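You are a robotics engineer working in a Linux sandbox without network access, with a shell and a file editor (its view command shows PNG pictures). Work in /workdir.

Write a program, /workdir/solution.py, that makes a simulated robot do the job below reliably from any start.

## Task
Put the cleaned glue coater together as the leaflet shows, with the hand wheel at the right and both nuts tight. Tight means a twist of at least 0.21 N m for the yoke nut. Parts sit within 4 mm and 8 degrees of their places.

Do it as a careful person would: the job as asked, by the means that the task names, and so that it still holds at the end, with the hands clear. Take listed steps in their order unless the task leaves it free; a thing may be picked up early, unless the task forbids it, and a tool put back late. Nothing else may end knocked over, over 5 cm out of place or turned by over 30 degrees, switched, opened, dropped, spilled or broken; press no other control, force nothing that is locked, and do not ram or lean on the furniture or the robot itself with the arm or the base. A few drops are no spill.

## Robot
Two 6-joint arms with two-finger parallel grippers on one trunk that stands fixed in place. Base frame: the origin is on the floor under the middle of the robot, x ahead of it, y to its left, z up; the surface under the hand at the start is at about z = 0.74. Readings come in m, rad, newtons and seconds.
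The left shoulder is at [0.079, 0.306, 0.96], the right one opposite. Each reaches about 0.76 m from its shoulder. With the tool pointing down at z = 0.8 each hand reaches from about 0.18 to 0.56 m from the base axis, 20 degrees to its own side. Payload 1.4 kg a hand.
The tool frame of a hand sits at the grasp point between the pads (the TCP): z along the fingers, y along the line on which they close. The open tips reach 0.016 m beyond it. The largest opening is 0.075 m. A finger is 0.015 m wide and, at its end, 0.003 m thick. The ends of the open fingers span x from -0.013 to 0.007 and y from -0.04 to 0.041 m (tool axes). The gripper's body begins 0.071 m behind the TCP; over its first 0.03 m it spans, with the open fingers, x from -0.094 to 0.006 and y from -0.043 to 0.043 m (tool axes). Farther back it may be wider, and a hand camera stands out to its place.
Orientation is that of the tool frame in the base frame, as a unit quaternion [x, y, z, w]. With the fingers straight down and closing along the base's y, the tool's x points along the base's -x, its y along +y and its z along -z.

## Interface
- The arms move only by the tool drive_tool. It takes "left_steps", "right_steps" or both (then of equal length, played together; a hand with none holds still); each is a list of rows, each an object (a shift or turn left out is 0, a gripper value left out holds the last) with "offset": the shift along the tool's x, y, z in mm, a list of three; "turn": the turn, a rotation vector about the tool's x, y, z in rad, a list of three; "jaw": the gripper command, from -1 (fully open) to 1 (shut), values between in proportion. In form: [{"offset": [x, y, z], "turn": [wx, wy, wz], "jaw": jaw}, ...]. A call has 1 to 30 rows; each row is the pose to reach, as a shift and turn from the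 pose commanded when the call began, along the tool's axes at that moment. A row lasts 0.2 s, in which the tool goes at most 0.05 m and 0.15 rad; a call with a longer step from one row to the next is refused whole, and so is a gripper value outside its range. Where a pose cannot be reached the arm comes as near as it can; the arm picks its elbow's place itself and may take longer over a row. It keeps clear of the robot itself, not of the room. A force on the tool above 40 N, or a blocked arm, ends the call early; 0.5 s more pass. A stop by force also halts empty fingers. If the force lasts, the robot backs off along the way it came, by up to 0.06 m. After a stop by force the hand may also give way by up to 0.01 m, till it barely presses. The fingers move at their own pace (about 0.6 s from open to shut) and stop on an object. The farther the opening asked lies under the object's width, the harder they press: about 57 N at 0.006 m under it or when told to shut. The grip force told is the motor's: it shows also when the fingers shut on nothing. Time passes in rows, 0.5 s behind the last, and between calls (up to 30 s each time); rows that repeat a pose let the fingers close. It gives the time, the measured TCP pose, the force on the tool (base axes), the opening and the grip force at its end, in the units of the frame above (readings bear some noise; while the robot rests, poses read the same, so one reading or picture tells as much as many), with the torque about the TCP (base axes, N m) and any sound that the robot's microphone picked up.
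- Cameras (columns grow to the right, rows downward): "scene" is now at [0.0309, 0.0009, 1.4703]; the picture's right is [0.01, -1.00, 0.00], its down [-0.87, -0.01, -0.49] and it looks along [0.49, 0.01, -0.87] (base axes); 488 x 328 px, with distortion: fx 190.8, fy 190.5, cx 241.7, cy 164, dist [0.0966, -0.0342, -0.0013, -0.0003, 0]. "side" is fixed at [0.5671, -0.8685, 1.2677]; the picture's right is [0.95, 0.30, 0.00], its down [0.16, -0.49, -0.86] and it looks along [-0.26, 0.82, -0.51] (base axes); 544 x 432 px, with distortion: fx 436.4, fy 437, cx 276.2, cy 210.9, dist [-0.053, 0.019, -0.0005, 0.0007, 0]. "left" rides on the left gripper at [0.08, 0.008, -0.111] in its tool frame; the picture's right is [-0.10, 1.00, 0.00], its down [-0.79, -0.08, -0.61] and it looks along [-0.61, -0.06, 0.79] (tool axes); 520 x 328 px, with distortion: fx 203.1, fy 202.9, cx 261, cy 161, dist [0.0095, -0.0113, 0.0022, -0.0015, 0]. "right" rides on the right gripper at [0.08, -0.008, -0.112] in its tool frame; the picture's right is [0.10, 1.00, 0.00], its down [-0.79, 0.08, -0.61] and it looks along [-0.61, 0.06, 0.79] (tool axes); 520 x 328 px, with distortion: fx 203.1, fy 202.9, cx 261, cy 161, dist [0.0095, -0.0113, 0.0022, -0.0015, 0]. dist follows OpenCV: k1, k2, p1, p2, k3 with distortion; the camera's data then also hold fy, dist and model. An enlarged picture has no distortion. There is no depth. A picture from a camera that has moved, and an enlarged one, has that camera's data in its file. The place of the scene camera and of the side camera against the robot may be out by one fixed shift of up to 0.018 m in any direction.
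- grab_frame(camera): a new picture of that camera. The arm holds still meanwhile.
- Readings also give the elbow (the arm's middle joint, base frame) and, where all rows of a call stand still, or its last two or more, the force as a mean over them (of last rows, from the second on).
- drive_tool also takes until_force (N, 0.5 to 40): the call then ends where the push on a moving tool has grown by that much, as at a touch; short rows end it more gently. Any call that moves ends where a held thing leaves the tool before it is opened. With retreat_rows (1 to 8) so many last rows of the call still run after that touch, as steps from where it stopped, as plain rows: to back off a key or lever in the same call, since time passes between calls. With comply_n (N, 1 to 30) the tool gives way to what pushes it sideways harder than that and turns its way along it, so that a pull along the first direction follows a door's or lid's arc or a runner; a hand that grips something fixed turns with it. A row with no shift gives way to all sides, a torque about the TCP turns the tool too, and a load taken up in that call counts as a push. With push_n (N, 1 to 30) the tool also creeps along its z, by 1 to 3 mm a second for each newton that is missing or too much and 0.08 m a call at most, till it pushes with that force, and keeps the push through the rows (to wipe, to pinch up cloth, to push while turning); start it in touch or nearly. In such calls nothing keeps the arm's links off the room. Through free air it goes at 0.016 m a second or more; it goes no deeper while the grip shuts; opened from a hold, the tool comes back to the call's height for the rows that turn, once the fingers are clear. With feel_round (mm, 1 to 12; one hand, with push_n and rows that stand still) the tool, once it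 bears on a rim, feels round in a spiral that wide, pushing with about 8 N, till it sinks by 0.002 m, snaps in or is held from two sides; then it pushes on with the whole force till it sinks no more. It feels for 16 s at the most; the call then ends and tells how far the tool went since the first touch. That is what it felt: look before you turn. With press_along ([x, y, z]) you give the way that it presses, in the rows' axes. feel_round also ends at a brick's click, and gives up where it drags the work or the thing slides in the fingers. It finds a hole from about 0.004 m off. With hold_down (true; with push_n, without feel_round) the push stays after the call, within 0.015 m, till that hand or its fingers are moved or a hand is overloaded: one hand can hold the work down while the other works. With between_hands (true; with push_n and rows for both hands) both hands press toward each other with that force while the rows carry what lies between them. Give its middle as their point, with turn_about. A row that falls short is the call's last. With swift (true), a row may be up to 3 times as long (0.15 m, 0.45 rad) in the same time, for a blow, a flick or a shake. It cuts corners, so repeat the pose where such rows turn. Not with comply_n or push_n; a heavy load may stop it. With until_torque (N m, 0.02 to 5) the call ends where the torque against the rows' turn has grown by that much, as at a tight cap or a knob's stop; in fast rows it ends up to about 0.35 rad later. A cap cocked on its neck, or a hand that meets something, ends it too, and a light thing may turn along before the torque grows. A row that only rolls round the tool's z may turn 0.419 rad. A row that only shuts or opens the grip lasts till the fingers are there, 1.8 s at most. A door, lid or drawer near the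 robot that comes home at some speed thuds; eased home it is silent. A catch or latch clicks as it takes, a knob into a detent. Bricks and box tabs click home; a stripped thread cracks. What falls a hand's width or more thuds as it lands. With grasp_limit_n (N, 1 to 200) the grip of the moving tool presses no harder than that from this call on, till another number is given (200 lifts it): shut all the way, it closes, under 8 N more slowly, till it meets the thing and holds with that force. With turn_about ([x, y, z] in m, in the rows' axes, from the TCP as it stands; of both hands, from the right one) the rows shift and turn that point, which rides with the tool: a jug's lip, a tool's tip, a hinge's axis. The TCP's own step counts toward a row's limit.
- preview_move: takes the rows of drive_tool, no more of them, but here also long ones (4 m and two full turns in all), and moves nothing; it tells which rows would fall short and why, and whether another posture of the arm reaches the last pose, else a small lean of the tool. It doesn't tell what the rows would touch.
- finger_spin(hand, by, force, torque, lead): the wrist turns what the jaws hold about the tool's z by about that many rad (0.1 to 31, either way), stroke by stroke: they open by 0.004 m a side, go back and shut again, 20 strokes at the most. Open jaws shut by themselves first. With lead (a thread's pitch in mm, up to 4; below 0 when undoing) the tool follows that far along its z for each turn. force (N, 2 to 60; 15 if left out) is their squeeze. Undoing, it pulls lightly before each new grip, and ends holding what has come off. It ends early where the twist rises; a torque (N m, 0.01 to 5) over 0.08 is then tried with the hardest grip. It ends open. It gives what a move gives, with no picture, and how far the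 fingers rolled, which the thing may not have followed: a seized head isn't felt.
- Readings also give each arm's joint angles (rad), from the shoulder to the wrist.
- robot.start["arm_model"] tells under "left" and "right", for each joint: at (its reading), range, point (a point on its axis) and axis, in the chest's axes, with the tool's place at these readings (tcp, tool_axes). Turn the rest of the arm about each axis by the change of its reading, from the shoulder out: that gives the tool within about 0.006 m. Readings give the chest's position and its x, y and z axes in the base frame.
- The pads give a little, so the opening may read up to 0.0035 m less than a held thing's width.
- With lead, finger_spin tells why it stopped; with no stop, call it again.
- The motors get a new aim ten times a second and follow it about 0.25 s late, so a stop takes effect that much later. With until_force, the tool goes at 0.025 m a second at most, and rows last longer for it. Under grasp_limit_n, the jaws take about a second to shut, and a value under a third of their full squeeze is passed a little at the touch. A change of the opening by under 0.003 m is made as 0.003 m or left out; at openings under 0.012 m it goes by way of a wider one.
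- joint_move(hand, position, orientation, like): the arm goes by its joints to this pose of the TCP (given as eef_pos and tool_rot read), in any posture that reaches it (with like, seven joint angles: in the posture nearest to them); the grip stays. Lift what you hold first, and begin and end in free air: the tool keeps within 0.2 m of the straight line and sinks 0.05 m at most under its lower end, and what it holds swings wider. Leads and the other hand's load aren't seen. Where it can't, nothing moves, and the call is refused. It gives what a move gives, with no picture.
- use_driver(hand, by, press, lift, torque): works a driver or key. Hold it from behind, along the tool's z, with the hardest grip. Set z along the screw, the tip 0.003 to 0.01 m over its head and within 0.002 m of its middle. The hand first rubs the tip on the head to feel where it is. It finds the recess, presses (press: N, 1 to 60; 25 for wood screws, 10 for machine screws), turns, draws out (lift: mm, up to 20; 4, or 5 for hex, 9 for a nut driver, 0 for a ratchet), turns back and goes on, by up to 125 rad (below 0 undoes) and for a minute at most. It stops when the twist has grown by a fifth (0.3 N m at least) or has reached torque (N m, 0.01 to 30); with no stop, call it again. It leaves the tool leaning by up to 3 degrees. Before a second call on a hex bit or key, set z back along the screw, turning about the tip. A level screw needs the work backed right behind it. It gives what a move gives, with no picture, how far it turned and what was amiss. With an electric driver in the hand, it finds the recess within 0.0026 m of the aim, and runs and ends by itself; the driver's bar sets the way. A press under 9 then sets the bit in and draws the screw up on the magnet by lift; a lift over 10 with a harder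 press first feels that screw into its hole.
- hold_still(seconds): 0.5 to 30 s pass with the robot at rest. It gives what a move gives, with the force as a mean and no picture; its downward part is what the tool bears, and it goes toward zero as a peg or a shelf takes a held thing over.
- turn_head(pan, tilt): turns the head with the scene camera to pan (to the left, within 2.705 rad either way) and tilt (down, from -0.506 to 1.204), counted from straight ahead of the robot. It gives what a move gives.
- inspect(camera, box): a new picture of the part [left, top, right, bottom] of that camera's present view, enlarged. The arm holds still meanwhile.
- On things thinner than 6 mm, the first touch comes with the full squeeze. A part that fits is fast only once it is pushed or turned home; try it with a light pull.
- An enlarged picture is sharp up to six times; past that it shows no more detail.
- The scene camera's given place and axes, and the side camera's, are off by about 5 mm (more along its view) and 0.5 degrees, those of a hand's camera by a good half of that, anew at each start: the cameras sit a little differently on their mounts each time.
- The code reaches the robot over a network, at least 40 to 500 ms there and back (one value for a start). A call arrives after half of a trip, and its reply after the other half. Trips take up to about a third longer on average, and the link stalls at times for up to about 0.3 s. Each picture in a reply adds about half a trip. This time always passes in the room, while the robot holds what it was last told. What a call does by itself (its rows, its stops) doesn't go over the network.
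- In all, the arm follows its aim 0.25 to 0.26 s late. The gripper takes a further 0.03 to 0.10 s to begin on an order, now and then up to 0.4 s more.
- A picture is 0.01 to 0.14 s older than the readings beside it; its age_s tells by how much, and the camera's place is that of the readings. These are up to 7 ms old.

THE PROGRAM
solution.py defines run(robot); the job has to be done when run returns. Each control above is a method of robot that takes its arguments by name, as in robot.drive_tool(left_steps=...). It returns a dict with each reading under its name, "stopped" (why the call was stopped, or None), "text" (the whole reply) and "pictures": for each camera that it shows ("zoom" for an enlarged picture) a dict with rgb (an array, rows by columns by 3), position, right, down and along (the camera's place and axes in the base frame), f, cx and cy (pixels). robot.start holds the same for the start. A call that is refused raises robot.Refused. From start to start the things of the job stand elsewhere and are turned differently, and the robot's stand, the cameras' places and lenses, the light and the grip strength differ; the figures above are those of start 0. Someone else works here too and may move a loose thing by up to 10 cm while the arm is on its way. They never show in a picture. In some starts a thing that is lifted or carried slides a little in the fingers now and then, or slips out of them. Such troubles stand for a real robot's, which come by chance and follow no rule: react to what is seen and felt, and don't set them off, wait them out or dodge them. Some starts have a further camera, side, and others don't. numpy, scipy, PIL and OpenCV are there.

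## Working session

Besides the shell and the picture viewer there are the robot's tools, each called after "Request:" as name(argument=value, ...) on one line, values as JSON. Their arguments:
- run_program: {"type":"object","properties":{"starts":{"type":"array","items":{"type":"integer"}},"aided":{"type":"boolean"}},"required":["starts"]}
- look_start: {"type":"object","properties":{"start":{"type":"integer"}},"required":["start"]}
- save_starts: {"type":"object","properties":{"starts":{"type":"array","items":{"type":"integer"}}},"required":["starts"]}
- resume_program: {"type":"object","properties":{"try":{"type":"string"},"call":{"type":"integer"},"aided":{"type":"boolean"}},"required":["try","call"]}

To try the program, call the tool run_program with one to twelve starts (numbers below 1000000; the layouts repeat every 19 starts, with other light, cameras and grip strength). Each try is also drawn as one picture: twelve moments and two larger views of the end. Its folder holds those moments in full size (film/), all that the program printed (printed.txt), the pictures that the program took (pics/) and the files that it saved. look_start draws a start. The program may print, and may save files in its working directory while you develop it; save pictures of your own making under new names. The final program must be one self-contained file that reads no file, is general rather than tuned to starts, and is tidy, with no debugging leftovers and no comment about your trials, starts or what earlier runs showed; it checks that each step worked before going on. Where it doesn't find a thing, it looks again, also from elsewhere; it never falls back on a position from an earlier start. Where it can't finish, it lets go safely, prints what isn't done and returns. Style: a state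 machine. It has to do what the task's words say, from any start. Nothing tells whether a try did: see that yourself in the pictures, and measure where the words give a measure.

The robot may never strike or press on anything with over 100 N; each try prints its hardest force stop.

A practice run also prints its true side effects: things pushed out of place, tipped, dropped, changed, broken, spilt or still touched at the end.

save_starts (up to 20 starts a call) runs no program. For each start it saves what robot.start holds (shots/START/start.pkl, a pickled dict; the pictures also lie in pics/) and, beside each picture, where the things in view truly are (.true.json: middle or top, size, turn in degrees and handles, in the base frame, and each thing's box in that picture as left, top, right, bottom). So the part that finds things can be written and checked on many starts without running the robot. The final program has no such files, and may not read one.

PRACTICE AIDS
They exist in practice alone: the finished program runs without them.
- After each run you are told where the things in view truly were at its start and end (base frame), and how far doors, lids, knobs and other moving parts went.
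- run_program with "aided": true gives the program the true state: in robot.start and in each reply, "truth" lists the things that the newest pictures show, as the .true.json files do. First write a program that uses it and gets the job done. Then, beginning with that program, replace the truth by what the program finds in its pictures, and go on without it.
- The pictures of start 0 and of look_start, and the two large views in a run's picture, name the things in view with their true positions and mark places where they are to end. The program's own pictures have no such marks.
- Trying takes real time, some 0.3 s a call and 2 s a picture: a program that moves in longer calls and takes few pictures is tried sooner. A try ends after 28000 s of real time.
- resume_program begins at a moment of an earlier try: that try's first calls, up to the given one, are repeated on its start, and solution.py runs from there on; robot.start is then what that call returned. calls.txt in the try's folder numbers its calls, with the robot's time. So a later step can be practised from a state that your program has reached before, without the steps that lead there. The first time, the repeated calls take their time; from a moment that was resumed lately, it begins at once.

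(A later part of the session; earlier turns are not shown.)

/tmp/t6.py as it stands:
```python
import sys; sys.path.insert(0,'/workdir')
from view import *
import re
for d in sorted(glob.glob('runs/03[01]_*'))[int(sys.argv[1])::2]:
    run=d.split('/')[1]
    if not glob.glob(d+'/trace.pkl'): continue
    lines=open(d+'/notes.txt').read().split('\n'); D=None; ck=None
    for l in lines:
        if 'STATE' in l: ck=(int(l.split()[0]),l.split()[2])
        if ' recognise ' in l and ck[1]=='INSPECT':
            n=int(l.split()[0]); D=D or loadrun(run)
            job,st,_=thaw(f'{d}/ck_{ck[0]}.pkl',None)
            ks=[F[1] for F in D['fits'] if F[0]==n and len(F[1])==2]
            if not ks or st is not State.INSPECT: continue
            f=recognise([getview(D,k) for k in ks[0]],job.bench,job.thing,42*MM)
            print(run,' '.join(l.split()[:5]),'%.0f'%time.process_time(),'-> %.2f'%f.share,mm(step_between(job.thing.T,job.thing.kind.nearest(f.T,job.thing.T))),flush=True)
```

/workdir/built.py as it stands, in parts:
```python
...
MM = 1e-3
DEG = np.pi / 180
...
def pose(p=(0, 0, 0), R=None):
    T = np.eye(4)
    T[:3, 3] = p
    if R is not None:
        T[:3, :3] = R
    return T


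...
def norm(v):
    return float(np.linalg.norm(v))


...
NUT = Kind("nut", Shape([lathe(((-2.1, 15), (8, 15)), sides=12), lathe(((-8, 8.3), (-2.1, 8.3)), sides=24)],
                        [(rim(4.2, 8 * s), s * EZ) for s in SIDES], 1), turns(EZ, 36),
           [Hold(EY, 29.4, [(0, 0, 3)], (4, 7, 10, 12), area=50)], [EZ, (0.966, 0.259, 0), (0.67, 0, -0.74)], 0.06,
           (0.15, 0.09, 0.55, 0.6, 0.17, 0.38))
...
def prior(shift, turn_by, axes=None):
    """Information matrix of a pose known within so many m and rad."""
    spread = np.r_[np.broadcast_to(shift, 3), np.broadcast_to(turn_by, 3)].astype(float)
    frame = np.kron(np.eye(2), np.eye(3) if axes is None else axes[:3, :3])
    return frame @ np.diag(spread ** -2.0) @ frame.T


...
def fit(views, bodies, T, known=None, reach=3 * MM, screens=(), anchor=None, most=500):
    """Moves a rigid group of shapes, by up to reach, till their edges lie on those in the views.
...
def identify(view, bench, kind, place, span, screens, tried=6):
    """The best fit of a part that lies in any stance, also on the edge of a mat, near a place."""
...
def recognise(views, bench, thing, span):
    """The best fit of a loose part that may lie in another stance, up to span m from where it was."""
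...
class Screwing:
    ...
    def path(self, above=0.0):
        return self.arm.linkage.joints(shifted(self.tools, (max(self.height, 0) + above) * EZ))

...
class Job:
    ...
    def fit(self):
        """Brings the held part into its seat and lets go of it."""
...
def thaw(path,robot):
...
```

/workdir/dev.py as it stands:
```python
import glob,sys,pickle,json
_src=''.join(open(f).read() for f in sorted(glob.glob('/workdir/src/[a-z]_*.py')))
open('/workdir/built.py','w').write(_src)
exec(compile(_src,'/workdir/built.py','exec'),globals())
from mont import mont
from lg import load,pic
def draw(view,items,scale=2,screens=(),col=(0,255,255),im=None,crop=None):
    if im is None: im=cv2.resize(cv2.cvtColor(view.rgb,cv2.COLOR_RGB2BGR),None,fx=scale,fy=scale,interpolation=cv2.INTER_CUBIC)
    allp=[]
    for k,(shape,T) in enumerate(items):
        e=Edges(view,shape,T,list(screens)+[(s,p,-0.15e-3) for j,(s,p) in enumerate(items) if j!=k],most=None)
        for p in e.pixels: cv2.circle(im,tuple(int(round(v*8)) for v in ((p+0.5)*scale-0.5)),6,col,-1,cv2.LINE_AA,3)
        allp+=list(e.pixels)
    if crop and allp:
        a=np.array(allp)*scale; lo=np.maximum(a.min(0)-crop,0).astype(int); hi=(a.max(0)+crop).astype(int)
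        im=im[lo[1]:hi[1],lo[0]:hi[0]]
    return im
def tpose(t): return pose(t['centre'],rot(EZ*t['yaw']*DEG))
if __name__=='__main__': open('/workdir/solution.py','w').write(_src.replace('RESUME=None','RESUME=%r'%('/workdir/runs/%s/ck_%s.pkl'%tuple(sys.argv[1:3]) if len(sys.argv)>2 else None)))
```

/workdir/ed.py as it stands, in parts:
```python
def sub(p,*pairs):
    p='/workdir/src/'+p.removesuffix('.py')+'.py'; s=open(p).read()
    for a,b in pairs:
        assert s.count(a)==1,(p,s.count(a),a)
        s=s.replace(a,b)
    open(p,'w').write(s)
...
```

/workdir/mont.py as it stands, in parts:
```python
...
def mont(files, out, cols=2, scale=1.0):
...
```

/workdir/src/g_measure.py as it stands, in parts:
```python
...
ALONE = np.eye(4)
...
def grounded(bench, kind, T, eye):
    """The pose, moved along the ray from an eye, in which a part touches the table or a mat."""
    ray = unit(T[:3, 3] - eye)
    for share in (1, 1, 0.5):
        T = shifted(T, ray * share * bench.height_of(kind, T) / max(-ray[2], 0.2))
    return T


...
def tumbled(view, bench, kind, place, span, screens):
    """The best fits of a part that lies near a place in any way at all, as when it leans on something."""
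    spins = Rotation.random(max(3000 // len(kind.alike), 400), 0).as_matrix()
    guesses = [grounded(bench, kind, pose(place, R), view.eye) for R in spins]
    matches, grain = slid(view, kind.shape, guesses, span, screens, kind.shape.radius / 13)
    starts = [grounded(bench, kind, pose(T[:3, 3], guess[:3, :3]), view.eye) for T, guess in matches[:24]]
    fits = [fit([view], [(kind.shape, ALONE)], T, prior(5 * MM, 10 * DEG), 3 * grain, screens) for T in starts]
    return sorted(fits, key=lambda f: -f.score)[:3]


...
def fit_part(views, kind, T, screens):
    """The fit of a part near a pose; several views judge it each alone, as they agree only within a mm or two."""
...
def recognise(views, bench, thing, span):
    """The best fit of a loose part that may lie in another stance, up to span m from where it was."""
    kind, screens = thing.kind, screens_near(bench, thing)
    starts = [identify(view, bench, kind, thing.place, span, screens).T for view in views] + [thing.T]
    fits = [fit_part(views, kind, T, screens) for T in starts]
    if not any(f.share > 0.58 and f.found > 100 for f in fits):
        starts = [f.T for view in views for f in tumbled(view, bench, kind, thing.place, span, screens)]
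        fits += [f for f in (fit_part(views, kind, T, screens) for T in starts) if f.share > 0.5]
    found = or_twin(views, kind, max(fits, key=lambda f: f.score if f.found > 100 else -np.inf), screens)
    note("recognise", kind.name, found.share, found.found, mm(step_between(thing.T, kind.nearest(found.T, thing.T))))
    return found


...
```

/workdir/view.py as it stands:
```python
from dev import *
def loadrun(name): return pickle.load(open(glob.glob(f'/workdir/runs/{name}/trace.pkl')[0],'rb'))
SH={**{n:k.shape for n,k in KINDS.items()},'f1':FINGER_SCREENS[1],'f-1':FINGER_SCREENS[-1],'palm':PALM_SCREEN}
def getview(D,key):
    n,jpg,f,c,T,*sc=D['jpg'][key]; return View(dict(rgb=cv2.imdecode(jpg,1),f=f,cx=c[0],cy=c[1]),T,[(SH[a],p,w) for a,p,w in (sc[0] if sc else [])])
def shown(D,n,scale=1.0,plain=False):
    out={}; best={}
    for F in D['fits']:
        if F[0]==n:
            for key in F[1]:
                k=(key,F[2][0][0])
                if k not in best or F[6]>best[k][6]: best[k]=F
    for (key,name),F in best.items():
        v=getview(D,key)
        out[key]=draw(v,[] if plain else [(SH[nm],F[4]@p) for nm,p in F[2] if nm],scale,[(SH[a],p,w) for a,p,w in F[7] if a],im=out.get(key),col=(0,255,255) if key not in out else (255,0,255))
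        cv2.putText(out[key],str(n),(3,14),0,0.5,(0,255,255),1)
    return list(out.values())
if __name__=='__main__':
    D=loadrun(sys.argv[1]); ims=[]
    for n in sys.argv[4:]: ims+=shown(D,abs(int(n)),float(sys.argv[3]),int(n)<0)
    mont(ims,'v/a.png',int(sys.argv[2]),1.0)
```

```bash
cd /workdir; cat src/c_see.py; cat src/x_dev.py
```

```text
# ---------------------------------------------------------------- pictures

def tones_of(rgb, blur=0.8):
    """Brightness and two colour differences, nearly free of the light's strength."""
    soft = cv2.GaussianBlur(rgb.astype(np.float32), (0, 0), blur)
    soft += 22
    return cv2.transform(np.log(soft, out=soft), np.array([(1 / 3, 1 / 3, 1 / 3), (1.6, -1.6, 0), (0.6, 0.6, -1.2)]))


class View:
    """A picture without distortion, the pose of its camera, and what stands before that."""

    def __init__(self, picture, camera=None, screens=()):
        self.rgb, self.screens = picture["rgb"], list(screens)
        self.f = float(picture["f"])
        self.centre = np.array([picture["cx"], picture["cy"]], float)
        self.size = np.array(self.rgb.shape[1::-1])
        self.T = camera_pose(picture) if camera is None else camera
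        self._tones, self._outlines = {}, {}

    @property
    def eye(self):
        return self.T[:3, 3]

    def carry(self, motion):
        self.T = motion @ self.T
        self.screens = [(shape, motion @ T, swell) for shape, T, swell in self.screens]

    def project(self, points):
        local = (np.asarray(points) - self.eye) @ self.T[:3, :3]
        depth = np.maximum(local[..., 2], 1e-3)
        return self.centre + self.f * local[..., :2] / depth[..., None], depth

    def ray(self, pixel):
        flat = (np.asarray(pixel, float) - self.centre) / self.f
        return unit(np.concatenate([flat, np.ones_like(flat[..., :1])], -1) @ self.T[:3, :3].T)

    def on_level(self, pixel, z):
        """Where the rays of pixels meet a level plane."""
        ray = self.ray(pixel)
        return self.eye + ray * ((z - self.eye[2]) / np.minimum(ray[..., 2:], -1e-3))

    def within(self, pixels, margin=2):
        return np.all((pixels > margin) & (pixels < self.size - 1 - margin), axis=-1)

    def tones(self, blur=0.8):
        if blur not in self._tones:
            self._tones[blur] = tones_of(self.rgb, blur)
        return self._tones[blur]

    def outlines(self, shrink):
        if shrink not in self._outlines:
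            self._outlines[shrink] = Outlines(self, shrink)
        return self._outlines[shrink]


def camera_pose(picture):
    u, _, v = np.linalg.svd(np.c_[picture["right"], picture["down"], picture["along"]])
    return pose(picture["position"], u @ v)


class Edges:
    """The edges of a placed shape as a view should show them."""

    def __init__(self, view, shape, T, screens=(), most=500):
        back = inv(T)
        index, points, weight, outline = shape.seen_from(apply(back, view.eye), most)
        points = apply(T, points)
        pixels, depth = view.project(points)
        keep = view.within(pixels) & (depth > 0.045)
        for other, place, swell in [*screens, *view.screens]:
            back = inv(place)
            keep[keep] = ~other.hides(apply(back, points[keep]), apply(back, view.eye), swell)
        self.index, self.outline = index[keep], outline[keep]
        self.points, self.pixels, self.depth = points[keep], pixels[keep], depth[keep]
        ahead = self.points + 1e-4 * shape.tangents[self.index] @ T[:3, :3].T
        along = (view.project(ahead)[0] - self.pixels) / 1e-4
        self.weight = weight[keep] * np.linalg.norm(along, axis=1)
        self.along = unit(along)
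        self.across = self.along[:, ::-1] * (1, -1)
        aslant = np.einsum("ij,ij->i", self.across, (self.pixels - view.centre) / view.f)
        self.rate = np.c_[self.across, -aslant] @ view.T[:3, :3].T * (view.f / self.depth)[:, None]
        self.scale = np.linalg.norm(self.rate, axis=1)

    def __len__(self):
        return len(self.index)

    def search(self, view, reach):
        """For each point the three clearest edges within reach (px) across it: offset (px) and firmness."""
        reach = np.broadcast_to(reach, len(self))[:, None]
        stride = np.maximum(reach / 12, 1)
        count = int(np.ceil((reach / stride).max(initial=1))) + 2
        steps = np.arange(-count, count + 1) * stride
        grid = (self.pixels[:, None, None] + steps[..., None, None] * self.across[:, None, None]
                + np.array([-1.5, 0, 1.5])[:, None] * (stride * self.along)[:, None, None])
        grid = grid.reshape(len(self), -1, 2).astype(np.float32)
        tones = view.tones(0.8 if np.median(stride) < 1.5 else 1.6)
        strip = cv2.remap(tones, grid[..., 0], grid[..., 1], cv2.INTER_LINEAR,
                          borderMode=cv2.BORDER_REPLICATE).reshape(len(self), -1, 3, 3)
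        mean = strip.mean(2)
        rise = np.linalg.norm(mean[:, 2:] - mean[:, :-2], axis=2)
        slant = np.linalg.norm(strip[:, 1:-1, 2] - strip[:, 1:-1, 0], axis=2) / 1.5
        before, here, after = rise[:, :-2], rise[:, 1:-1], rise[:, 2:]
        peak = (here >= before) & (here > after) & (np.abs(steps[:, 2:-2]) <= reach + 0.5)
        shift = 0.5 * (after - before) / np.maximum(2 * here - before - after, 1e-6)
        offsets = steps[:, 2:-2] + np.clip(shift, -0.5, 0.5) * stride
        clear = np.maximum(here - 1.5 * slant[:, 1:-1], 0)
        firm = peak * clear ** 2 / (clear ** 2 + 0.05 ** 2)
        best = np.argsort(-firm * here ** 0.3 * np.exp(-0.7 * (offsets / reach) ** 2), axis=1)[:, :3]
        return np.take_along_axis(offsets, best, 1), np.take_along_axis(firm, best, 1)

    def slopes(self, origin):
        """How the offsets change with a shift and a turn about origin."""
        return np.c_[self.rate, np.cross(self.points - origin, self.rate)]


class Fit:
    """A fitted pose, how sure it is, and how well the pictures bear it out."""

    def __init__(self, T, information, found, expected):
        self.T, self.information = T, information
        self.found, self.expected = found, expected
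        self.share = found / max(expected, 1e-9)
        self.score = found - 0.45 * expected


def prior(shift, turn_by, axes=None):
    """Information matrix of a pose known within so many m and rad."""
    spread = np.r_[np.broadcast_to(shift, 3), np.broadcast_to(turn_by, 3)].astype(float)
    frame = np.kron(np.eye(2), np.eye(3) if axes is None else axes[:3, :3])
    return frame @ np.diag(spread ** -2.0) @ frame.T


SCATTER = np.vstack([np.zeros(6), np.random.default_rng(0).normal(size=(79, 6)) * np.linspace(0.5, 1.4, 79)[:, None]])


def agree(slopes, offsets, weights, noise, known, pull, steps):
    """From each of the steps, climbs to where most found edges agree; gives the best step and its information."""
    products = (slopes[:, :, None] * slopes[:, None]).reshape(len(slopes), 36)
    for soft in (2.6, 2.0, 1.6, 1.3, 1.1, 1.0):
        miss = (offsets - (steps @ slopes.T)[..., None]) / (soft * noise)[:, None]
        shares = weights / (1 + miss * miss) ** 2
        nearest = shares.argmax(2)[..., None]
        support = np.take_along_axis(shares, nearest, 2)[..., 0]
        merit = support.sum(1) - 0.25 * np.einsum("ki,ij,kj->k", steps - pull, known, steps - pull)
        trust = support / noise ** 2
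        information = (trust @ products).reshape(-1, 6, 6) + known
        aims = (trust * np.take_along_axis(offsets[None], nearest, 2)[..., 0]) @ slopes + known @ pull
        steps = np.linalg.solve(information, aims[..., None])[..., 0]
        if soft < 2.1:
            order = np.argsort(-merit)[:len(steps) // 2 + 1]
            steps, information = steps[order], information[order]
    return steps[0], information[0]


def fit(views, bodies, T, known=None, reach=3 * MM, screens=(), anchor=None, most=500):
    """Moves a rigid group of shapes, by up to reach, till their edges lie on those in the views.

    bodies are (shape, pose in the group) pairs; screens are (shape, pose, swell)
    of things that may hide them; known is the information about anchor.
    """
    anchor = T if anchor is None else anchor
    known = prior(0.02, 0.3) if known is None else known
    finest = 2.5 * min(norm(v.eye - T[:3, 3]) / v.f for v in views)
    reaches = [reach * 0.45 ** k for k in range(5) if reach * 0.45 ** k > finest] + [0, 0]
    for turn_number, reach in enumerate(reaches):
        rows, found, expected = [], 0.0, 0.0
        for view, (k, (shape, place)) in itertools.product(views, enumerate(bodies)):
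            others = [(s, T @ p, -0.15 * MM) for j, (s, p) in enumerate(bodies) if j != k]
            edges = Edges(view, shape, T @ place, list(screens) + others, most)
            if not len(edges):
                continue
            near = np.maximum(0.12 / edges.depth, 1)
            wide = np.maximum(reach * edges.scale, 2.5 * near)
            offsets, firm = edges.search(view, wide)
            weight = edges.weight * np.where(edges.outline, 1.0, 0.6) / near ** 2
            found += weight @ (firm * np.exp(-0.5 * (offsets / near[:, None] / 1.2) ** 2)).max(1)
            expected += weight.sum()
            rows.append(np.c_[edges.slopes(T[:3, 3]), offsets, firm * weight[:, None] / 12,
                              np.maximum(wide / 9, 0.85 * near), edges.scale])
        if not rows:
            return Fit(T, known, 0.0, 0.0)
        slopes, offsets, weights, noise, scale = np.split(np.vstack(rows), (6, 9, 12, 13), axis=1)
        steps = np.zeros((1, 6))
        if reach and turn_number < 2:
            moved = slopes / scale / (0.2 * reach)
            steps = SCATTER @ np.linalg.inv(np.linalg.cholesky(known + moved.T @ moved / len(moved)))
        step, information = agree(slopes, offsets, weights, noise[:, 0], known, step_between(T, anchor), steps)
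        T = nudged(T, step)
    return Fit(T, information, found, expected)


def disc(radius):
    return cv2.getStructuringElement(cv2.MORPH_ELLIPSE, (2 * int(radius) + 1,) * 2)


class Outlines:
    """A reduced picture's edges, sorted by direction, for sliding shapes over."""

    BINS = 12

    def __init__(self, view, shrink):
        self.shrink = max(shrink, 1.0)
        size = np.round(view.size / self.shrink).astype(int)
        self.ratio = size / view.size
        firm, way = self._ridges(cv2.resize(tones_of(view.rgb, max(0.8, round(0.4 * self.shrink, 1))), tuple(size),
                                            interpolation=cv2.INTER_AREA))
        self.maps, self.pad = np.zeros((self.BINS, *firm.shape), np.int8), 0
        for k in range(self.BINS):
            along = firm * np.maximum(np.cos(2 * (way - k * np.pi / self.BINS)), 0) ** 3
            near, far = (cv2.dilate(along, kernel) for kernel in (np.ones((3, 3), np.uint8), disc(2)))
            self.maps[k] = 100 * np.maximum(np.maximum(along, 0.8 * near), 0.45 * far) - 35

    @staticmethod
    def _ridges(tones):
        """How firm an edge each pixel is, and the direction across it."""
        even = skew = 0
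        for plane in np.moveaxis(tones, 2, 0):
            dx, dy = (cv2.Sobel(plane, cv2.CV_32F, *order) / 4 for order in ((1, 0), (0, 1)))
            even, skew = even + dx * dx - dy * dy, skew + 2 * dx * dy
        rise, way = np.sqrt(np.hypot(even, skew)), 0.5 * np.arctan2(skew, even)
        rows, cols = np.indices(rise.shape, np.float32, sparse=True)
        beside = [cv2.remap(rise, cols + s * np.cos(way), rows + s * np.sin(way), cv2.INTER_LINEAR,
                            borderMode=cv2.BORDER_REPLICATE) for s in (-1, 1)]
        return (rise >= np.maximum(*beside)) * rise ** 2 / (rise ** 2 + 0.08 ** 2), way

    def slide(self, edges, span):
        """Scores of the edges at shifts up to span px of the full picture."""
        count = int(span / self.shrink)
        if count >= self.pad:
            more, self.pad = count + 1 - self.pad, count + 1
            self.maps = np.pad(self.maps, ((0, 0), (more, more), (more, more)), constant_values=-10)
        steps = np.arange(-count, count + 1)
        cols, rows = np.round((edges.pixels + 0.5) * self.ratio - 0.5).astype(int).T + self.pad - count
        bins = np.round(np.arctan2(edges.across[:, 1], edges.across[:, 0]) * self.BINS / np.pi).astype(int)
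        windows = np.lib.stride_tricks.sliding_window_view(self.maps, (len(steps),) * 2, (1, 2))
        taken = windows[bins % self.BINS, rows, cols].reshape(len(bins), -1)
        weight = edges.weight * np.where(edges.outline, 1.0, 0.6)
        return (weight.astype(np.float32) @ taken.astype(np.float32)).reshape(len(steps), -1), steps

    def best(self, view, shape, T, span, screens=(), most=160):
        """Score and pose of a shape's best place up to span m sideways from T."""
        edges = Edges(view, shape, T, screens, most)
        if not len(edges):
            return -np.inf, T
        pixel, depth = view.project(T[:3, 3])
        scores, steps = self.slide(edges, span * view.f / depth)
        row, col = np.unravel_index(scores.argmax(), scores.shape)
        moved = pixel + np.array([steps[col], steps[row]]) / self.ratio
        return float(scores[row, col]), about(view.eye, swing(view.ray(pixel), view.ray(moved))) @ T


import re, pickle, sys, time, traceback
np.set_printoptions(precision=3, suppress=True, linewidth=200)
KINDS={'coater frame':FRAME,'glue trough':TROUGH,'feed table':FEED,'steel roller':STEEL,'rubber roller':RUBBER,'yoke':YOKE,'lower bearing':LOWER,'middle bearing':MIDDLE,'upper bearing':UPPER,'spring sleeve':SLEEVE,'yoke nut':NUT}
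def wrap(a): return (a+np.pi)%(2*np.pi)-np.pi
def mm(s): return np.r_[s[:3]*1000,s[3:]/DEG].round(1)
LOG={'n':0,'f':None,'truth':{}, 'trace':[]}
def note(*a):
    if LOG['f'] is None: return
    print(LOG['n'],*[round(float(x),2) if isinstance(x,(float,np.floating)) else x for x in a],file=LOG['f'],flush=True)
class Spy:
    def __init__(s,r): s.r=r; s.start=r.start; s.Refused=r.Refused
    def __getattr__(s,name):
        def call(**kw):
            r=getattr(s.r,name)(**kw); LOG['n']+=1
            if 'truth' in r and r.get('pictures'): LOG['last']=r['truth']
            LOG['trace'].append((name,kw,{k:v for k,v in r.items() if k!='pictures'}))
            if r.get('stopped'): note('STOPPED',r['stopped'])
            for l in r['text'].split('\n'):
                if not re.match(r'(stops so far|clock|left.|right.|chest|head pan|taken|truth|stopped)|.*f, cx and cy',l) or 'out of reach' in l: note('TEXT',l[:200])
            return r
        return call
LOG['fits']=[]; LOG['follow']=[]; LOG['jpg']={}
_fit=fit
def fit(views,bodies,T,known=None,reach=3*MM,screens=(),anchor=None,most=500):
    r=_fit(views,bodies,T,known,reach,screens,anchor,most)
    if LOG['f'] is not None:
        names={id(k.shape):n for n,k in KINDS.items()}
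        for v in views:
            if not hasattr(v,'key'):
                v.key=len(LOG['jpg']); LOG['jpg'][v.key]=(LOG['n'],cv2.imencode('.jpg',v.rgb,[cv2.IMWRITE_JPEG_QUALITY,96])[1],v.f,v.centre,v.T)
        sc={id(FINGER_SCREENS[1]):'f1',id(FINGER_SCREENS[-1]):'f-1',id(PALM_SCREEN):'palm',**names}
        for v in views: LOG['jpg'][v.key]=LOG['jpg'][v.key][:4]+(v.T,[(sc.get(id(s)),p,w) for s,p,w in v.screens])
        LOG['fits'].append((LOG['n'],[v.key for v in views],[(names.get(id(s)),p) for s,p in bodies],T,r.T,r.share,r.score,[(sc.get(id(s)),p,w) for s,p,w in screens],known))
    return r
_follow=Arm.follow
def follow(self,path,push=None):
    q0=self.q.copy(); lag=self.lag.copy(); n=LOG['n']
    _follow(self,path,push); free=push is None
    LOG['follow'].append((n,self.hand,q0,np.array(path),self.aim,self.q.copy(),lag,self.held.kind.name if self.held else None,self._yielding(self.q,NO_PUSH),free,push))
Arm.follow=follow
def dump(): pickle.dump({k:LOG[k] for k in('trace','fits','follow','jpg')},open('trace.pkl','wb'))
def tp(t):
    k=KINDS[t['name']]; T=pose(t['centre'],rot(EZ*t['yaw']*DEG)); c=(k.shape.low+k.shape.high)/2
    return k,T@pose(-c+(1.5e-3*EZ+0*c if 0 else 0)) if k is not FRAME else T@pose((0,0.0178,-0.074))
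_map=map_bench
def map_bench(view,frame):
    if LOG['f'] not in (None,sys.stdout): pickle.dump((view.rgb,view.f,view.centre,view.T,LOG.get('last')),open('pano.pkl','wb'))
    return _map(view,frame)
def truth_note(job):
    robot=job.head.robot; robot.grab_frame(camera='side' if 'side' in robot.start['pictures'] else 'scene'); fr=[t for t in LOG['last'] if t['name']=='coater frame']
    F=tp(fr[0])[1] if fr else job.bench.frame.T
    for t in LOG['last']:
        if job.thing and KINDS.get(t['name']) is job.thing.kind:
            p=apply(inv(F),np.array(t['centre']))
            if t['name']=='coater frame': note('   TRUE',F[:3,3],t['yaw'],t['tilt'],'believed',job.bench.frame.place,yaw_of(job.bench.frame.T)/DEG)
            elif LOG.get('state') is State.RAKE: note('   TRUE',t['name'],t['centre'],t['tilt'])
            elif abs(p[0])<0.13 and abs(p[1])<0.1: note('   TRUE',t['name'],(p*1000).round(0),(t['yaw']-yaw_of(F)/DEG+180)%360-180,t['tilt'])
class Pk(pickle.Pickler):
    def persistent_id(s,o):
        if isinstance(o,Kind): return [n for n,k in KINDS.items() if k.name==o.name][0]
        if isinstance(o,Spy): return 'robot'
        if isinstance(o,Shape) and any(o is v for v in STANDS.values()): return 'steel roller' if o is FORKS else 'yoke'
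        if isinstance(o,View): return None
    def reducer_override(s,o):
        if type(o).__module__==Job.__module__ and not isinstance(o,(type,Kind,enum.Enum)) and hasattr(o,'__dict__') and not callable(o):
            d={k:v for k,v in o.__dict__.items() if k not in('scores','checked','grips','cloud','_tones','rgb')}
            return (__import__('types').SimpleNamespace,(),{**d,'_cls':type(o).__name__})
        return NotImplemented
def revive(o,seen):
    if id(o) in seen: return seen[id(o)]
    if type(o).__name__=='SimpleNamespace':
        n=seen[id(o)]=object.__new__(globals()[o._cls])
        for k,v in o.__dict__.items():
            if k!='_cls': setattr(n,k,revive(v,seen))
        return n
    if isinstance(o,list):
        n=seen[id(o)]=[]; n+=[revive(v,seen) for v in o]; return n
    return o
def thaw(path,robot):
    class Un(pickle.Unpickler):
        def persistent_load(s,p): return robot if p=='robot' else KINDS[p]
    job,state,n=Un(open(path,'rb')).load()
    job=revive(job,{})
    for a,b in zip(sum(job.steps,[]),sum(leaflet_steps(),[])):
        a.__dict__.update({k:v for k,v in b.__dict__.items() if k not in('thing','tries')})
    job.bench.mats=[m[0] if isinstance(m,tuple) else m for m in job.bench.mats]
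    job.arms[0].other,job.arms[1].other=job.arms[::-1]
    job.bench.__dict__.setdefault('stands',[]); job.bench.__dict__.setdefault('backdrop',None)
    job.bench.stands=[(STANDS[k] if isinstance(k,Kind) else k,T) for k,T in job.bench.stands]
    for l in job.linkages: l.__dict__.setdefault('drift',np.eye(4))
    for k,v in Job.DEFAULTS.items(): job.__dict__.setdefault(k,v)
    return job,State[state],n
def checkpoint(job,state):
    if LOG.get('state') in(State.CHECK,State.PULL,State.RAKE) and 'last' in LOG: truth_note(job)
    LOG['state']=state; note('STATE',state.name)
    Pk(open(f'ck_{LOG["n"]}.pkl','wb')).dump((job,state.name,LOG['n']))
Job.DEFAULTS={}
RESUME=None
def run(robot):
    LOG['f']=open('notes.txt','w'); robot=Spy(robot)
    try:
        if RESUME:
            job,state,LOG['n']=thaw(RESUME,robot)
        else: job,state=Job(robot),State.SURVEY
        job.run(state)
    except Exception: note(traceback.format_exc()); print('crash')
    dump()
```

```bash
cd /workdir; cat ed.py; cat > /tmp/e1.py <<'EOF'
import sys; sys.path.insert(0,'/workdir')
from ed import *
sub('src/g_measure.py',
('''    starts = [grounded(bench, kind, pose(T[:3, 3], guess[:3, :3]), view.eye) for T, guess in matches[:24]]
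    fits = [fit([view], [(kind.shape, ALONE)], T, prior(5 * MM, 10 * DEG), 3 * grain, screens) for T in starts]
''','''    starts = (grounded(bench, kind, pose(T[:3, 3], guess[:3, :3]), view.eye) for T, guess in matches)
    starts = itertools.islice((T for T in starts if norm(T[:3, 3] - place) < 1.3 * span), 24)
    fits = [fit([view], [(kind.shape, ALONE)], T, prior(5 * MM, 10 * DEG), 3 * grain, screens) for T in starts]
'''),
('''        fits += [f for f in (fit_part(views, kind, T, screens) for T in starts) if f.share > 0.5]
''','''        usual = np.median([f.expected for f in fits])
        fits += [f for f in (fit_part(views, kind, T, screens) for T in starts)
                 if f.share > 0.52 and f.expected > 0.6 * usual]
'''))
EOF
python3 /tmp/e1.py; python3 dev.py; export OMP_NUM_THREADS=1; (timeout 550 python3 /tmp/t6.py 0 > /tmp/t6_0.txt 2>&1 &) ; timeout 550 python3 /tmp/t6.py 1 > /tmp/t6_1.txt 2>&1; sleep 20; cat /tmp/t6_0.txt /tmp/t6_1.txt
```

```text
def sub(p,*pairs):
    p='/workdir/src/'+p.removesuffix('.py')+'.py'; s=open(p).read()
    for a,b in pairs:
        assert s.count(a)==1,(p,s.count(a),a)
        s=s.replace(a,b)
    open(p,'w').write(s)
def between(p,a,b,new):
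    p='/workdir/src/'+p.removesuffix('.py')+'.py'; s=open(p).read(); i=s.index(a); j=s.index(b,i) if b else len(s)
    open(p,'w').write(s[:i]+new+s[j:])
030_start0 227 recognise lower bearing 0.33 4 -> 0.76 [ 38.3 -16.6 -11.6 -10.4  97.8 -23.9]
030_start0 251 recognise lower bearing 0.74 6 -> 0.78 [   2.8    0.8   -2.6 -145.    90.2    8.8]
030_start18 206 recognise lower bearing 0.59 8 -> 0.75 [   1.2    0.2   -0.  -177.2  -21.9   -2.3]
030_start3 177 recognise lower bearing 0.57 9 -> 0.76 [ -0.8   1.7   0.6  59.5 169.   -0.4]
030_start3 938 recognise nut 0.53 575.97 10 -> 0.78 [ 1.   1.7  1.3 -0.8 -1.6  2.7]
030_start3 952 recognise nut 0.3 277.22 11 -> 0.75 [  9.7   4.6   2.3  -1.  -90.    4.1]
030_start3 974 recognise nut 0.27 257.44 11 -> 0.74 [  1.3  -1.2   4.6  -1.8 -49.1  14.7]
030_start3 997 recognise nut 0.31 320.35 14 -> 0.37 [ 8.1 -1.4 -6.4 -5.   0.5  3.6]
030_start3 1019 recognise nut 0.62 687.41 15 -> 0.75 [-2.1 -0.6  2.7  0.2  0.5 -3.8]
030_start3 1034 recognise nut 0.27 305.27 15 -> 0.77 [-14.8  -3.5   4.5  17.7 -88.4  -1.6]
030_start3 1056 recognise nut 0.32 303.04 16 -> 0.77 [  1.7   3.    3.6  13.3 -82.   69.2]
030_start32 194 recognise lower bearing 0.63 17 -> 0.82 [ 0.6  1.7 -0.4 -0.2 -0.8 -0.6]
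030_start6 1754 recognise nut 0.3 285.41 19 -> 0.64 [ -6.5  -1.5   3.4 -53.7  38.4 -60.2]
030_start6 1773 recognise nut 0.34 346.21 21 -> 0.54 [-19.9  82.9  -3.8  -3.8  -4.7   4. ]
031_start1 1012 recognise nut 0.52 574.27 22 -> 0.72 [ 0.6 -1.4  4.2 -0.5 -1.   1.8]
031_start1 1025 recognise nut 0.64 745.29 23 -> 0.78 [-33.   -9.    0.5  -0.3   0.6   2.8]
031_start36 1031 recognise nut 0.4 434.36 26 -> 0.73 [ 3.3  4.6 -1.5  0.9 -0.3  2.8]
031_start36 1053 recognise nut 0.39 438.86 28 -> 0.50 [-0.2 -1.6 -2.1  0.4  0.8 -0.1]
031_start36 1075 recognise nut 0.4 443.34 31 -> 0.46 [-0.3 -0.6 -2.1  0.3  0.8  2.3]
031_start36 1098 recognise nut 0.22 188.86 34 -> 0.80 [ -18.2  154.1   -1.9    1.8 -157.1   -4.3]
031_start36 1122 recognise nut 0.26 282.06 38 -> 0.50 [-41.2  40.6  13.   -3.3  12.2  -0.2]
031_start36 1145 recognise nut 0.22 246.65 42 -> 0.26 [  3.3 -14.5  -3.4  -3.2 -22.4  -2.4]
031_start36 1167 recognise nut 0.25 299.35 45 -> 0.31 [   7.   -29.8    1.7   -3.1 -162.9   -0.1]
031_start9 811 recognise nut 0.46 539.19 46 -> 0.77 [ 0.   0.8  2.7 -0.3  0.5  2.3]
031_start9 825 recognise nut 0.47 427.62 46 -> 0.80 [37.9 -1.4  0.1  0.3 -0.2 -2.6]
031_start9 840 recognise nut 0.44 469.46 49 -> 0.51 [  5.   -4.    7.9  15.6 -88.6   4. ]
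030_start1 856 recognise nut 0.43 456.34 5 -> 0.53 [ 1.9 -2.   4.4 -0.6 -1.   1.6]
030_start1 871 recognise nut 0.33 323.88 6 -> 0.73 [ 10.5  -2.6  10.2   8.8 -91.4  -1.1]
030_start1 892 recognise nut 0.28 128.66 9 -> 0.65 [ -2.   -2.    6.6   1.3 -48.8  17.9]
030_start1 913 recognise nut 0.27 330.98 11 -> 0.34 [ 4.2 33.1 -3.1 -7.3 -4.3  1.3]
030_start1 933 recognise nut 0.31 355.29 14 -> 0.33 [ -3.  -32.5   1.5  -8.1  -3.4   2.1]
030_start21 208 recognise lower bearing 0.55 16 -> 0.76 [-0.5  1.7 -2.2 -0.8 -0.2 -0.2]
030_start21 225 recognise lower bearing 0.77 17 -> 0.80 [ 2.1  0.1 -0.1  0.1 -0.2  0.7]
030_start31 842 recognise nut 0.25 260.61 19 -> 0.30 [ 5.   2.5 -3.4 -5.  -1.6  6.5]
030_start31 864 recognise nut 0.32 342.83 22 -> 0.38 [  3.9 -27.7  -2.3  -5.6  -5.3   0.2]
030_start9 787 recognise nut 0.66 737.67 23 -> 0.82 [-0.4  0.7  1.5 -0.2 -0.5  3.2]
030_start9 799 recognise nut 0.32 318.09 23 -> 0.82 [ 14.6  -6.5   5.9  17.4 -88.8  -1.3]
030_start9 818 recognise nut 0.29 295.21 24 -> 0.78 [  1.   -0.7   4.9  12.  -83.7  67.5]
030_start9 838 recognise nut 0.21 183.64 27 -> 0.65 [  89.6 -316.8   -9.3   -1.8  -23.3    2.7]
030_start9 858 recognise nut 0.29 290.97 27 -> 0.79 [  2.6   2.6   3.   13.4 -82.3  68.6]
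030_start9 893 recognise nut 0.1 88.85 30 -> 0.32 [ 16.   63.2  -5.7 -28.6 -14.5  -1.4]
030_start9 928 recognise nut 0.0 0.45 32 -> 0.29 [-78.5  -4.7   2.5  48.9   0.1  -5.8]
030_start9 963 recognise nut 0.1 93.41 35 -> 0.26 [ -9.4  65.3  -5.6 -28.8 -14.4  -1.8]
030_start9 1145 recognise nut 0.1 86.29 38 -> 0.22 [ 21.5  -5.3   3.2 -22.   62.8  59.4]
030_start9 1180 recognise nut 0.09 80.67 40 -> 0.21 [ 20.8 -10.5   2.4 -23.2  67.6  63.4]
031_start24 693 recognise nut 0.46 505.66 44 -> 0.59 [2.1 0.8 0.4 3.4 4.1 1.1]
031_start24 713 recognise nut 0.53 601.61 45 -> 0.69 [-0.8 -1.   0.1 -0.5 -1.  -1. ]
031_start24 864 recognise nut 0.58 672.78 45 -> 0.65 [-3.2 -0.2  2.7 -0.4  0.5 -2.4]
031_start24 876 recognise nut 0.55 560.0 46 -> 0.73 [-10.6  -1.1   7.5  25.6 -87.2   1.3]
031_start3 179 recognise lower bearing 0.64 47 -> 0.78 [  -0.9    1.4    0.8 -169.6   59.2   -1.1]
031_start3 707 recognise nut 0.63 690.4 48 -> 0.77 [-0.4 -0.6  4.2 -0.3 -0.4  2.8]
031_start3 721 recognise nut 0.23 226.68 51 -> 0.65 [-34.2  -9.4   1.   -0.8  20.8   1.6]
031_start3 864 recognise nut 0.47 535.26 54 -> 0.56 [ 1.3  0.9  0.7  0.7 -0.2  3.5]
031_start3 877 recognise nut 0.59 698.32 55 -> 0.77 [-35.6   0.2  -2.1   0.8  -0.1  -4.5]
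031_start33 468 recognise upper bearing 0.59 57 -> 0.67 [-0.5  0.9  1.5 -2.5 -4.4  1.1]
031_start35 875 recognise nut 0.68 649.96 58 -> 0.79 [ 0.2  2.5 -0.9  0.6 -0.1 -2. ]
031_start35 890 recognise nut 0.52 623.22 59 -> 0.65 [-20.   -1.9   1.8  -0.6   0.4  -0.6]Traceback (most recent call last):
  File "/tmp/e1.py", line 3, in <module>
    sub('src/g_measure.py',
    ~~~^^^^^^^^^^^^^^^^^^^^
    ('''    starts = [grounded(bench, kind, pose(T[:3, 3], guess[:3, :3]), view.eye) for T, guess in matches[:24]]
    ^^^^^^^^^^^^^^^^^^^^^^^^^^^^^^^^^^^^^^^^^^^^^^^^^^^^^^^^^^^^^^^^^^^^^^^^^^^^^^^^^^^^^^^^^^^^^^^^^^^^^^^^^^^^^^
    ...<8 lines>...
                     if f.share > 0.52 and f.expected > 0.6 * usual]
                     ^^^^^^^^^^^^^^^^^^^^^^^^^^^^^^^^^^^^^^^^^^^^^^^
    '''))
    ^^^^^
  File "/workdir/ed.py", line 2, in sub
    p='/workdir/src/'+p.removesuffix('.py')+'.py'; s=open(p).read()
                                                     ~~~~^^^
FileNotFoundError: [Errno 2] No such file or directory: '/workdir/src/src/g_measure.py'
```

```bash
cd /workdir; sed -i "s#src/g_measure.py#g_measure#" /tmp/e1.py; python3 /tmp/e1.py && python3 dev.py; export OMP_NUM_THREADS=1; (timeout 550 python3 /tmp/t6.py 0 > /tmp/t6_0n.txt 2>&1 &) ; timeout 550 python3 /tmp/t6.py 1 > /tmp/t6_1n.txt 2>&1; sleep 10; cat /tmp/t6_0.txt /tmp/t6_1.txt | sed 's/ [0-9]* ->/ ->/' > /tmp/a; cat /tmp/t6_0n.txt /tmp/t6_1n.txt | sed 's/ [0-9]* ->/ ->/' > /tmp/b; diff /tmp/a /tmp/b
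```

```text
14c14
< 030_start6 1773 recognise nut 0.34 346.21 -> 0.54 [-19.9  82.9  -3.8  -3.8  -4.7   4. ]
---
> 030_start6 1773 recognise nut 0.34 346.21 -> 0.41 [-3.1 35.9 -0.  -5.1 -4.8  2.3]
18c18
< 031_start36 1053 recognise nut 0.39 438.86 -> 0.50 [-0.2 -1.6 -2.1  0.4  0.8 -0.1]
---
> 031_start36 1053 recognise nut 0.39 438.86 -> 0.45 [ 3.7  5.4 -2.4  1.1 -0.3 -0.9]
20,21c20,21
< 031_start36 1098 recognise nut 0.22 188.86 -> 0.80 [ -18.2  154.1   -1.9    1.8 -157.1   -4.3]
< 031_start36 1122 recognise nut 0.26 282.06 -> 0.50 [-41.2  40.6  13.   -3.3  12.2  -0.2]
---
> 031_start36 1098 recognise nut 0.22 188.86 -> 0.32 [ -36.1   39.3   -0.6    4.3 -165.7  -11.1]
> 031_start36 1122 recognise nut 0.26 282.06 -> 0.28 [10.3 48.3 10.1 -0.6  5.8 -0.5]
26c26
< 031_start9 840 recognise nut 0.44 469.46 -> 0.51 [  5.   -4.    7.9  15.6 -88.6   4. ]
---
> 031_start9 840 recognise nut 0.44 469.46 -> 0.51 [  4.5  -4.3   8.1  16.5 -89.1   3.8]
29c29
< 030_start1 892 recognise nut 0.28 128.66 -> 0.65 [ -2.   -2.    6.6   1.3 -48.8  17.9]
---
> 030_start1 892 recognise nut 0.28 128.66 -> 0.65 [ -2.   -2.    6.6   1.5 -49.1  17.9]
39c39
< 030_start9 838 recognise nut 0.21 183.64 -> 0.65 [  89.6 -316.8   -9.3   -1.8  -23.3    2.7]
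---
> 030_start9 838 recognise nut 0.21 183.64 -> 0.28 [-14.3   1.3  -3.6  -6.9   6.7   3.2]
```

```bash
cd /workdir; cat > /tmp/t7.py <<'EOF'
import sys; sys.path.insert(0,'/workdir')
from view import *
run='031_start36'; d='runs/'+run; D=loadrun(run)
lines=open(d+'/notes.txt').read().split('\n')
ims=[]
for l in lines:
    if 'STATE' in l: ck=(int(l.split()[0]),l.split()[2])
    if ' recognise ' in l and int(l.split()[0]) in (1031,1053,1075):
        n=int(l.split()[0])
        job,st,_=thaw(f'{d}/ck_{ck[0]}.pkl',None)
        ks=[F[1] for F in D['fits'] if F[0]==n and len(F[1])==2]
        vs=[getview(D,k) for k in ks[0]]
        for v in vs:
            f=identify(v,job.bench,NUT,job.thing.place,42*MM,[])
            print(n,'%.2f'%f.share,f.expected,f.T[:3,3],f.T[:3,2],v.eye)
            ims.append(draw(v,[(NUT.shape,f.T)],scale=2,crop=60))
        f=recognise(vs,job.bench,job.thing,42*MM); print(f.share,f.T[:3,3])
cv2.imwrite('v/a.png',mont(ims,3) if 0 else np.hstack([cv2.resize(i,(300,300)) for i in ims]))
EOF
OMP_NUM_THREADS=1 python3 /tmp/t7.py; grep -n "nut" runs/031_start36/printed.txt | head
```

```text
1031 0.70 473.882630113468 [ 0.783 -0.281  0.745] [ 0.012 -0.012  1.   ] [ 0.586 -0.3    0.813]
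1031 0.75 404.56897140788647 [ 0.786 -0.283  0.748] [-0.004 -0.007  1.   ] [ 0.644 -0.453  0.871]
0.7319714509381707 [ 0.787 -0.281  0.747]
1053 0.72 488.85149195365136 [ 0.784 -0.287  0.746] [ 0.007 -0.002  1.   ] [ 0.584 -0.292  0.809]
1053 0.75 406.8907407061831 [ 0.786 -0.283  0.747] [-0.004 -0.005  1.   ] [ 0.644 -0.456  0.873]
0.45438558403317597 [ 0.788 -0.28   0.746]
1075 0.70 480.73443940799643 [ 0.783 -0.286  0.746] [ 0.011 -0.005  1.   ] [ 0.587 -0.292  0.807]
1075 0.74 406.7540027061768 [ 0.785 -0.283  0.748] [ 0.001 -0.006  1.   ] [ 0.644 -0.455  0.875]
0.4611317629264176 [ 0.784 -0.286  0.746]
3:inspect: the nut is not where it was
4:inspect: the nut is not where it was
5:inspect: the nut is not where it was
6:inspect: the nut is not where it was
7:inspect: the nut is not where it was
8:inspect: the nut is not where it was
9:inspect: the nut is not where it was
10:choose: no nut is in sight
11:choose: no nut is in sight
12:choose: no nut is in sight
```

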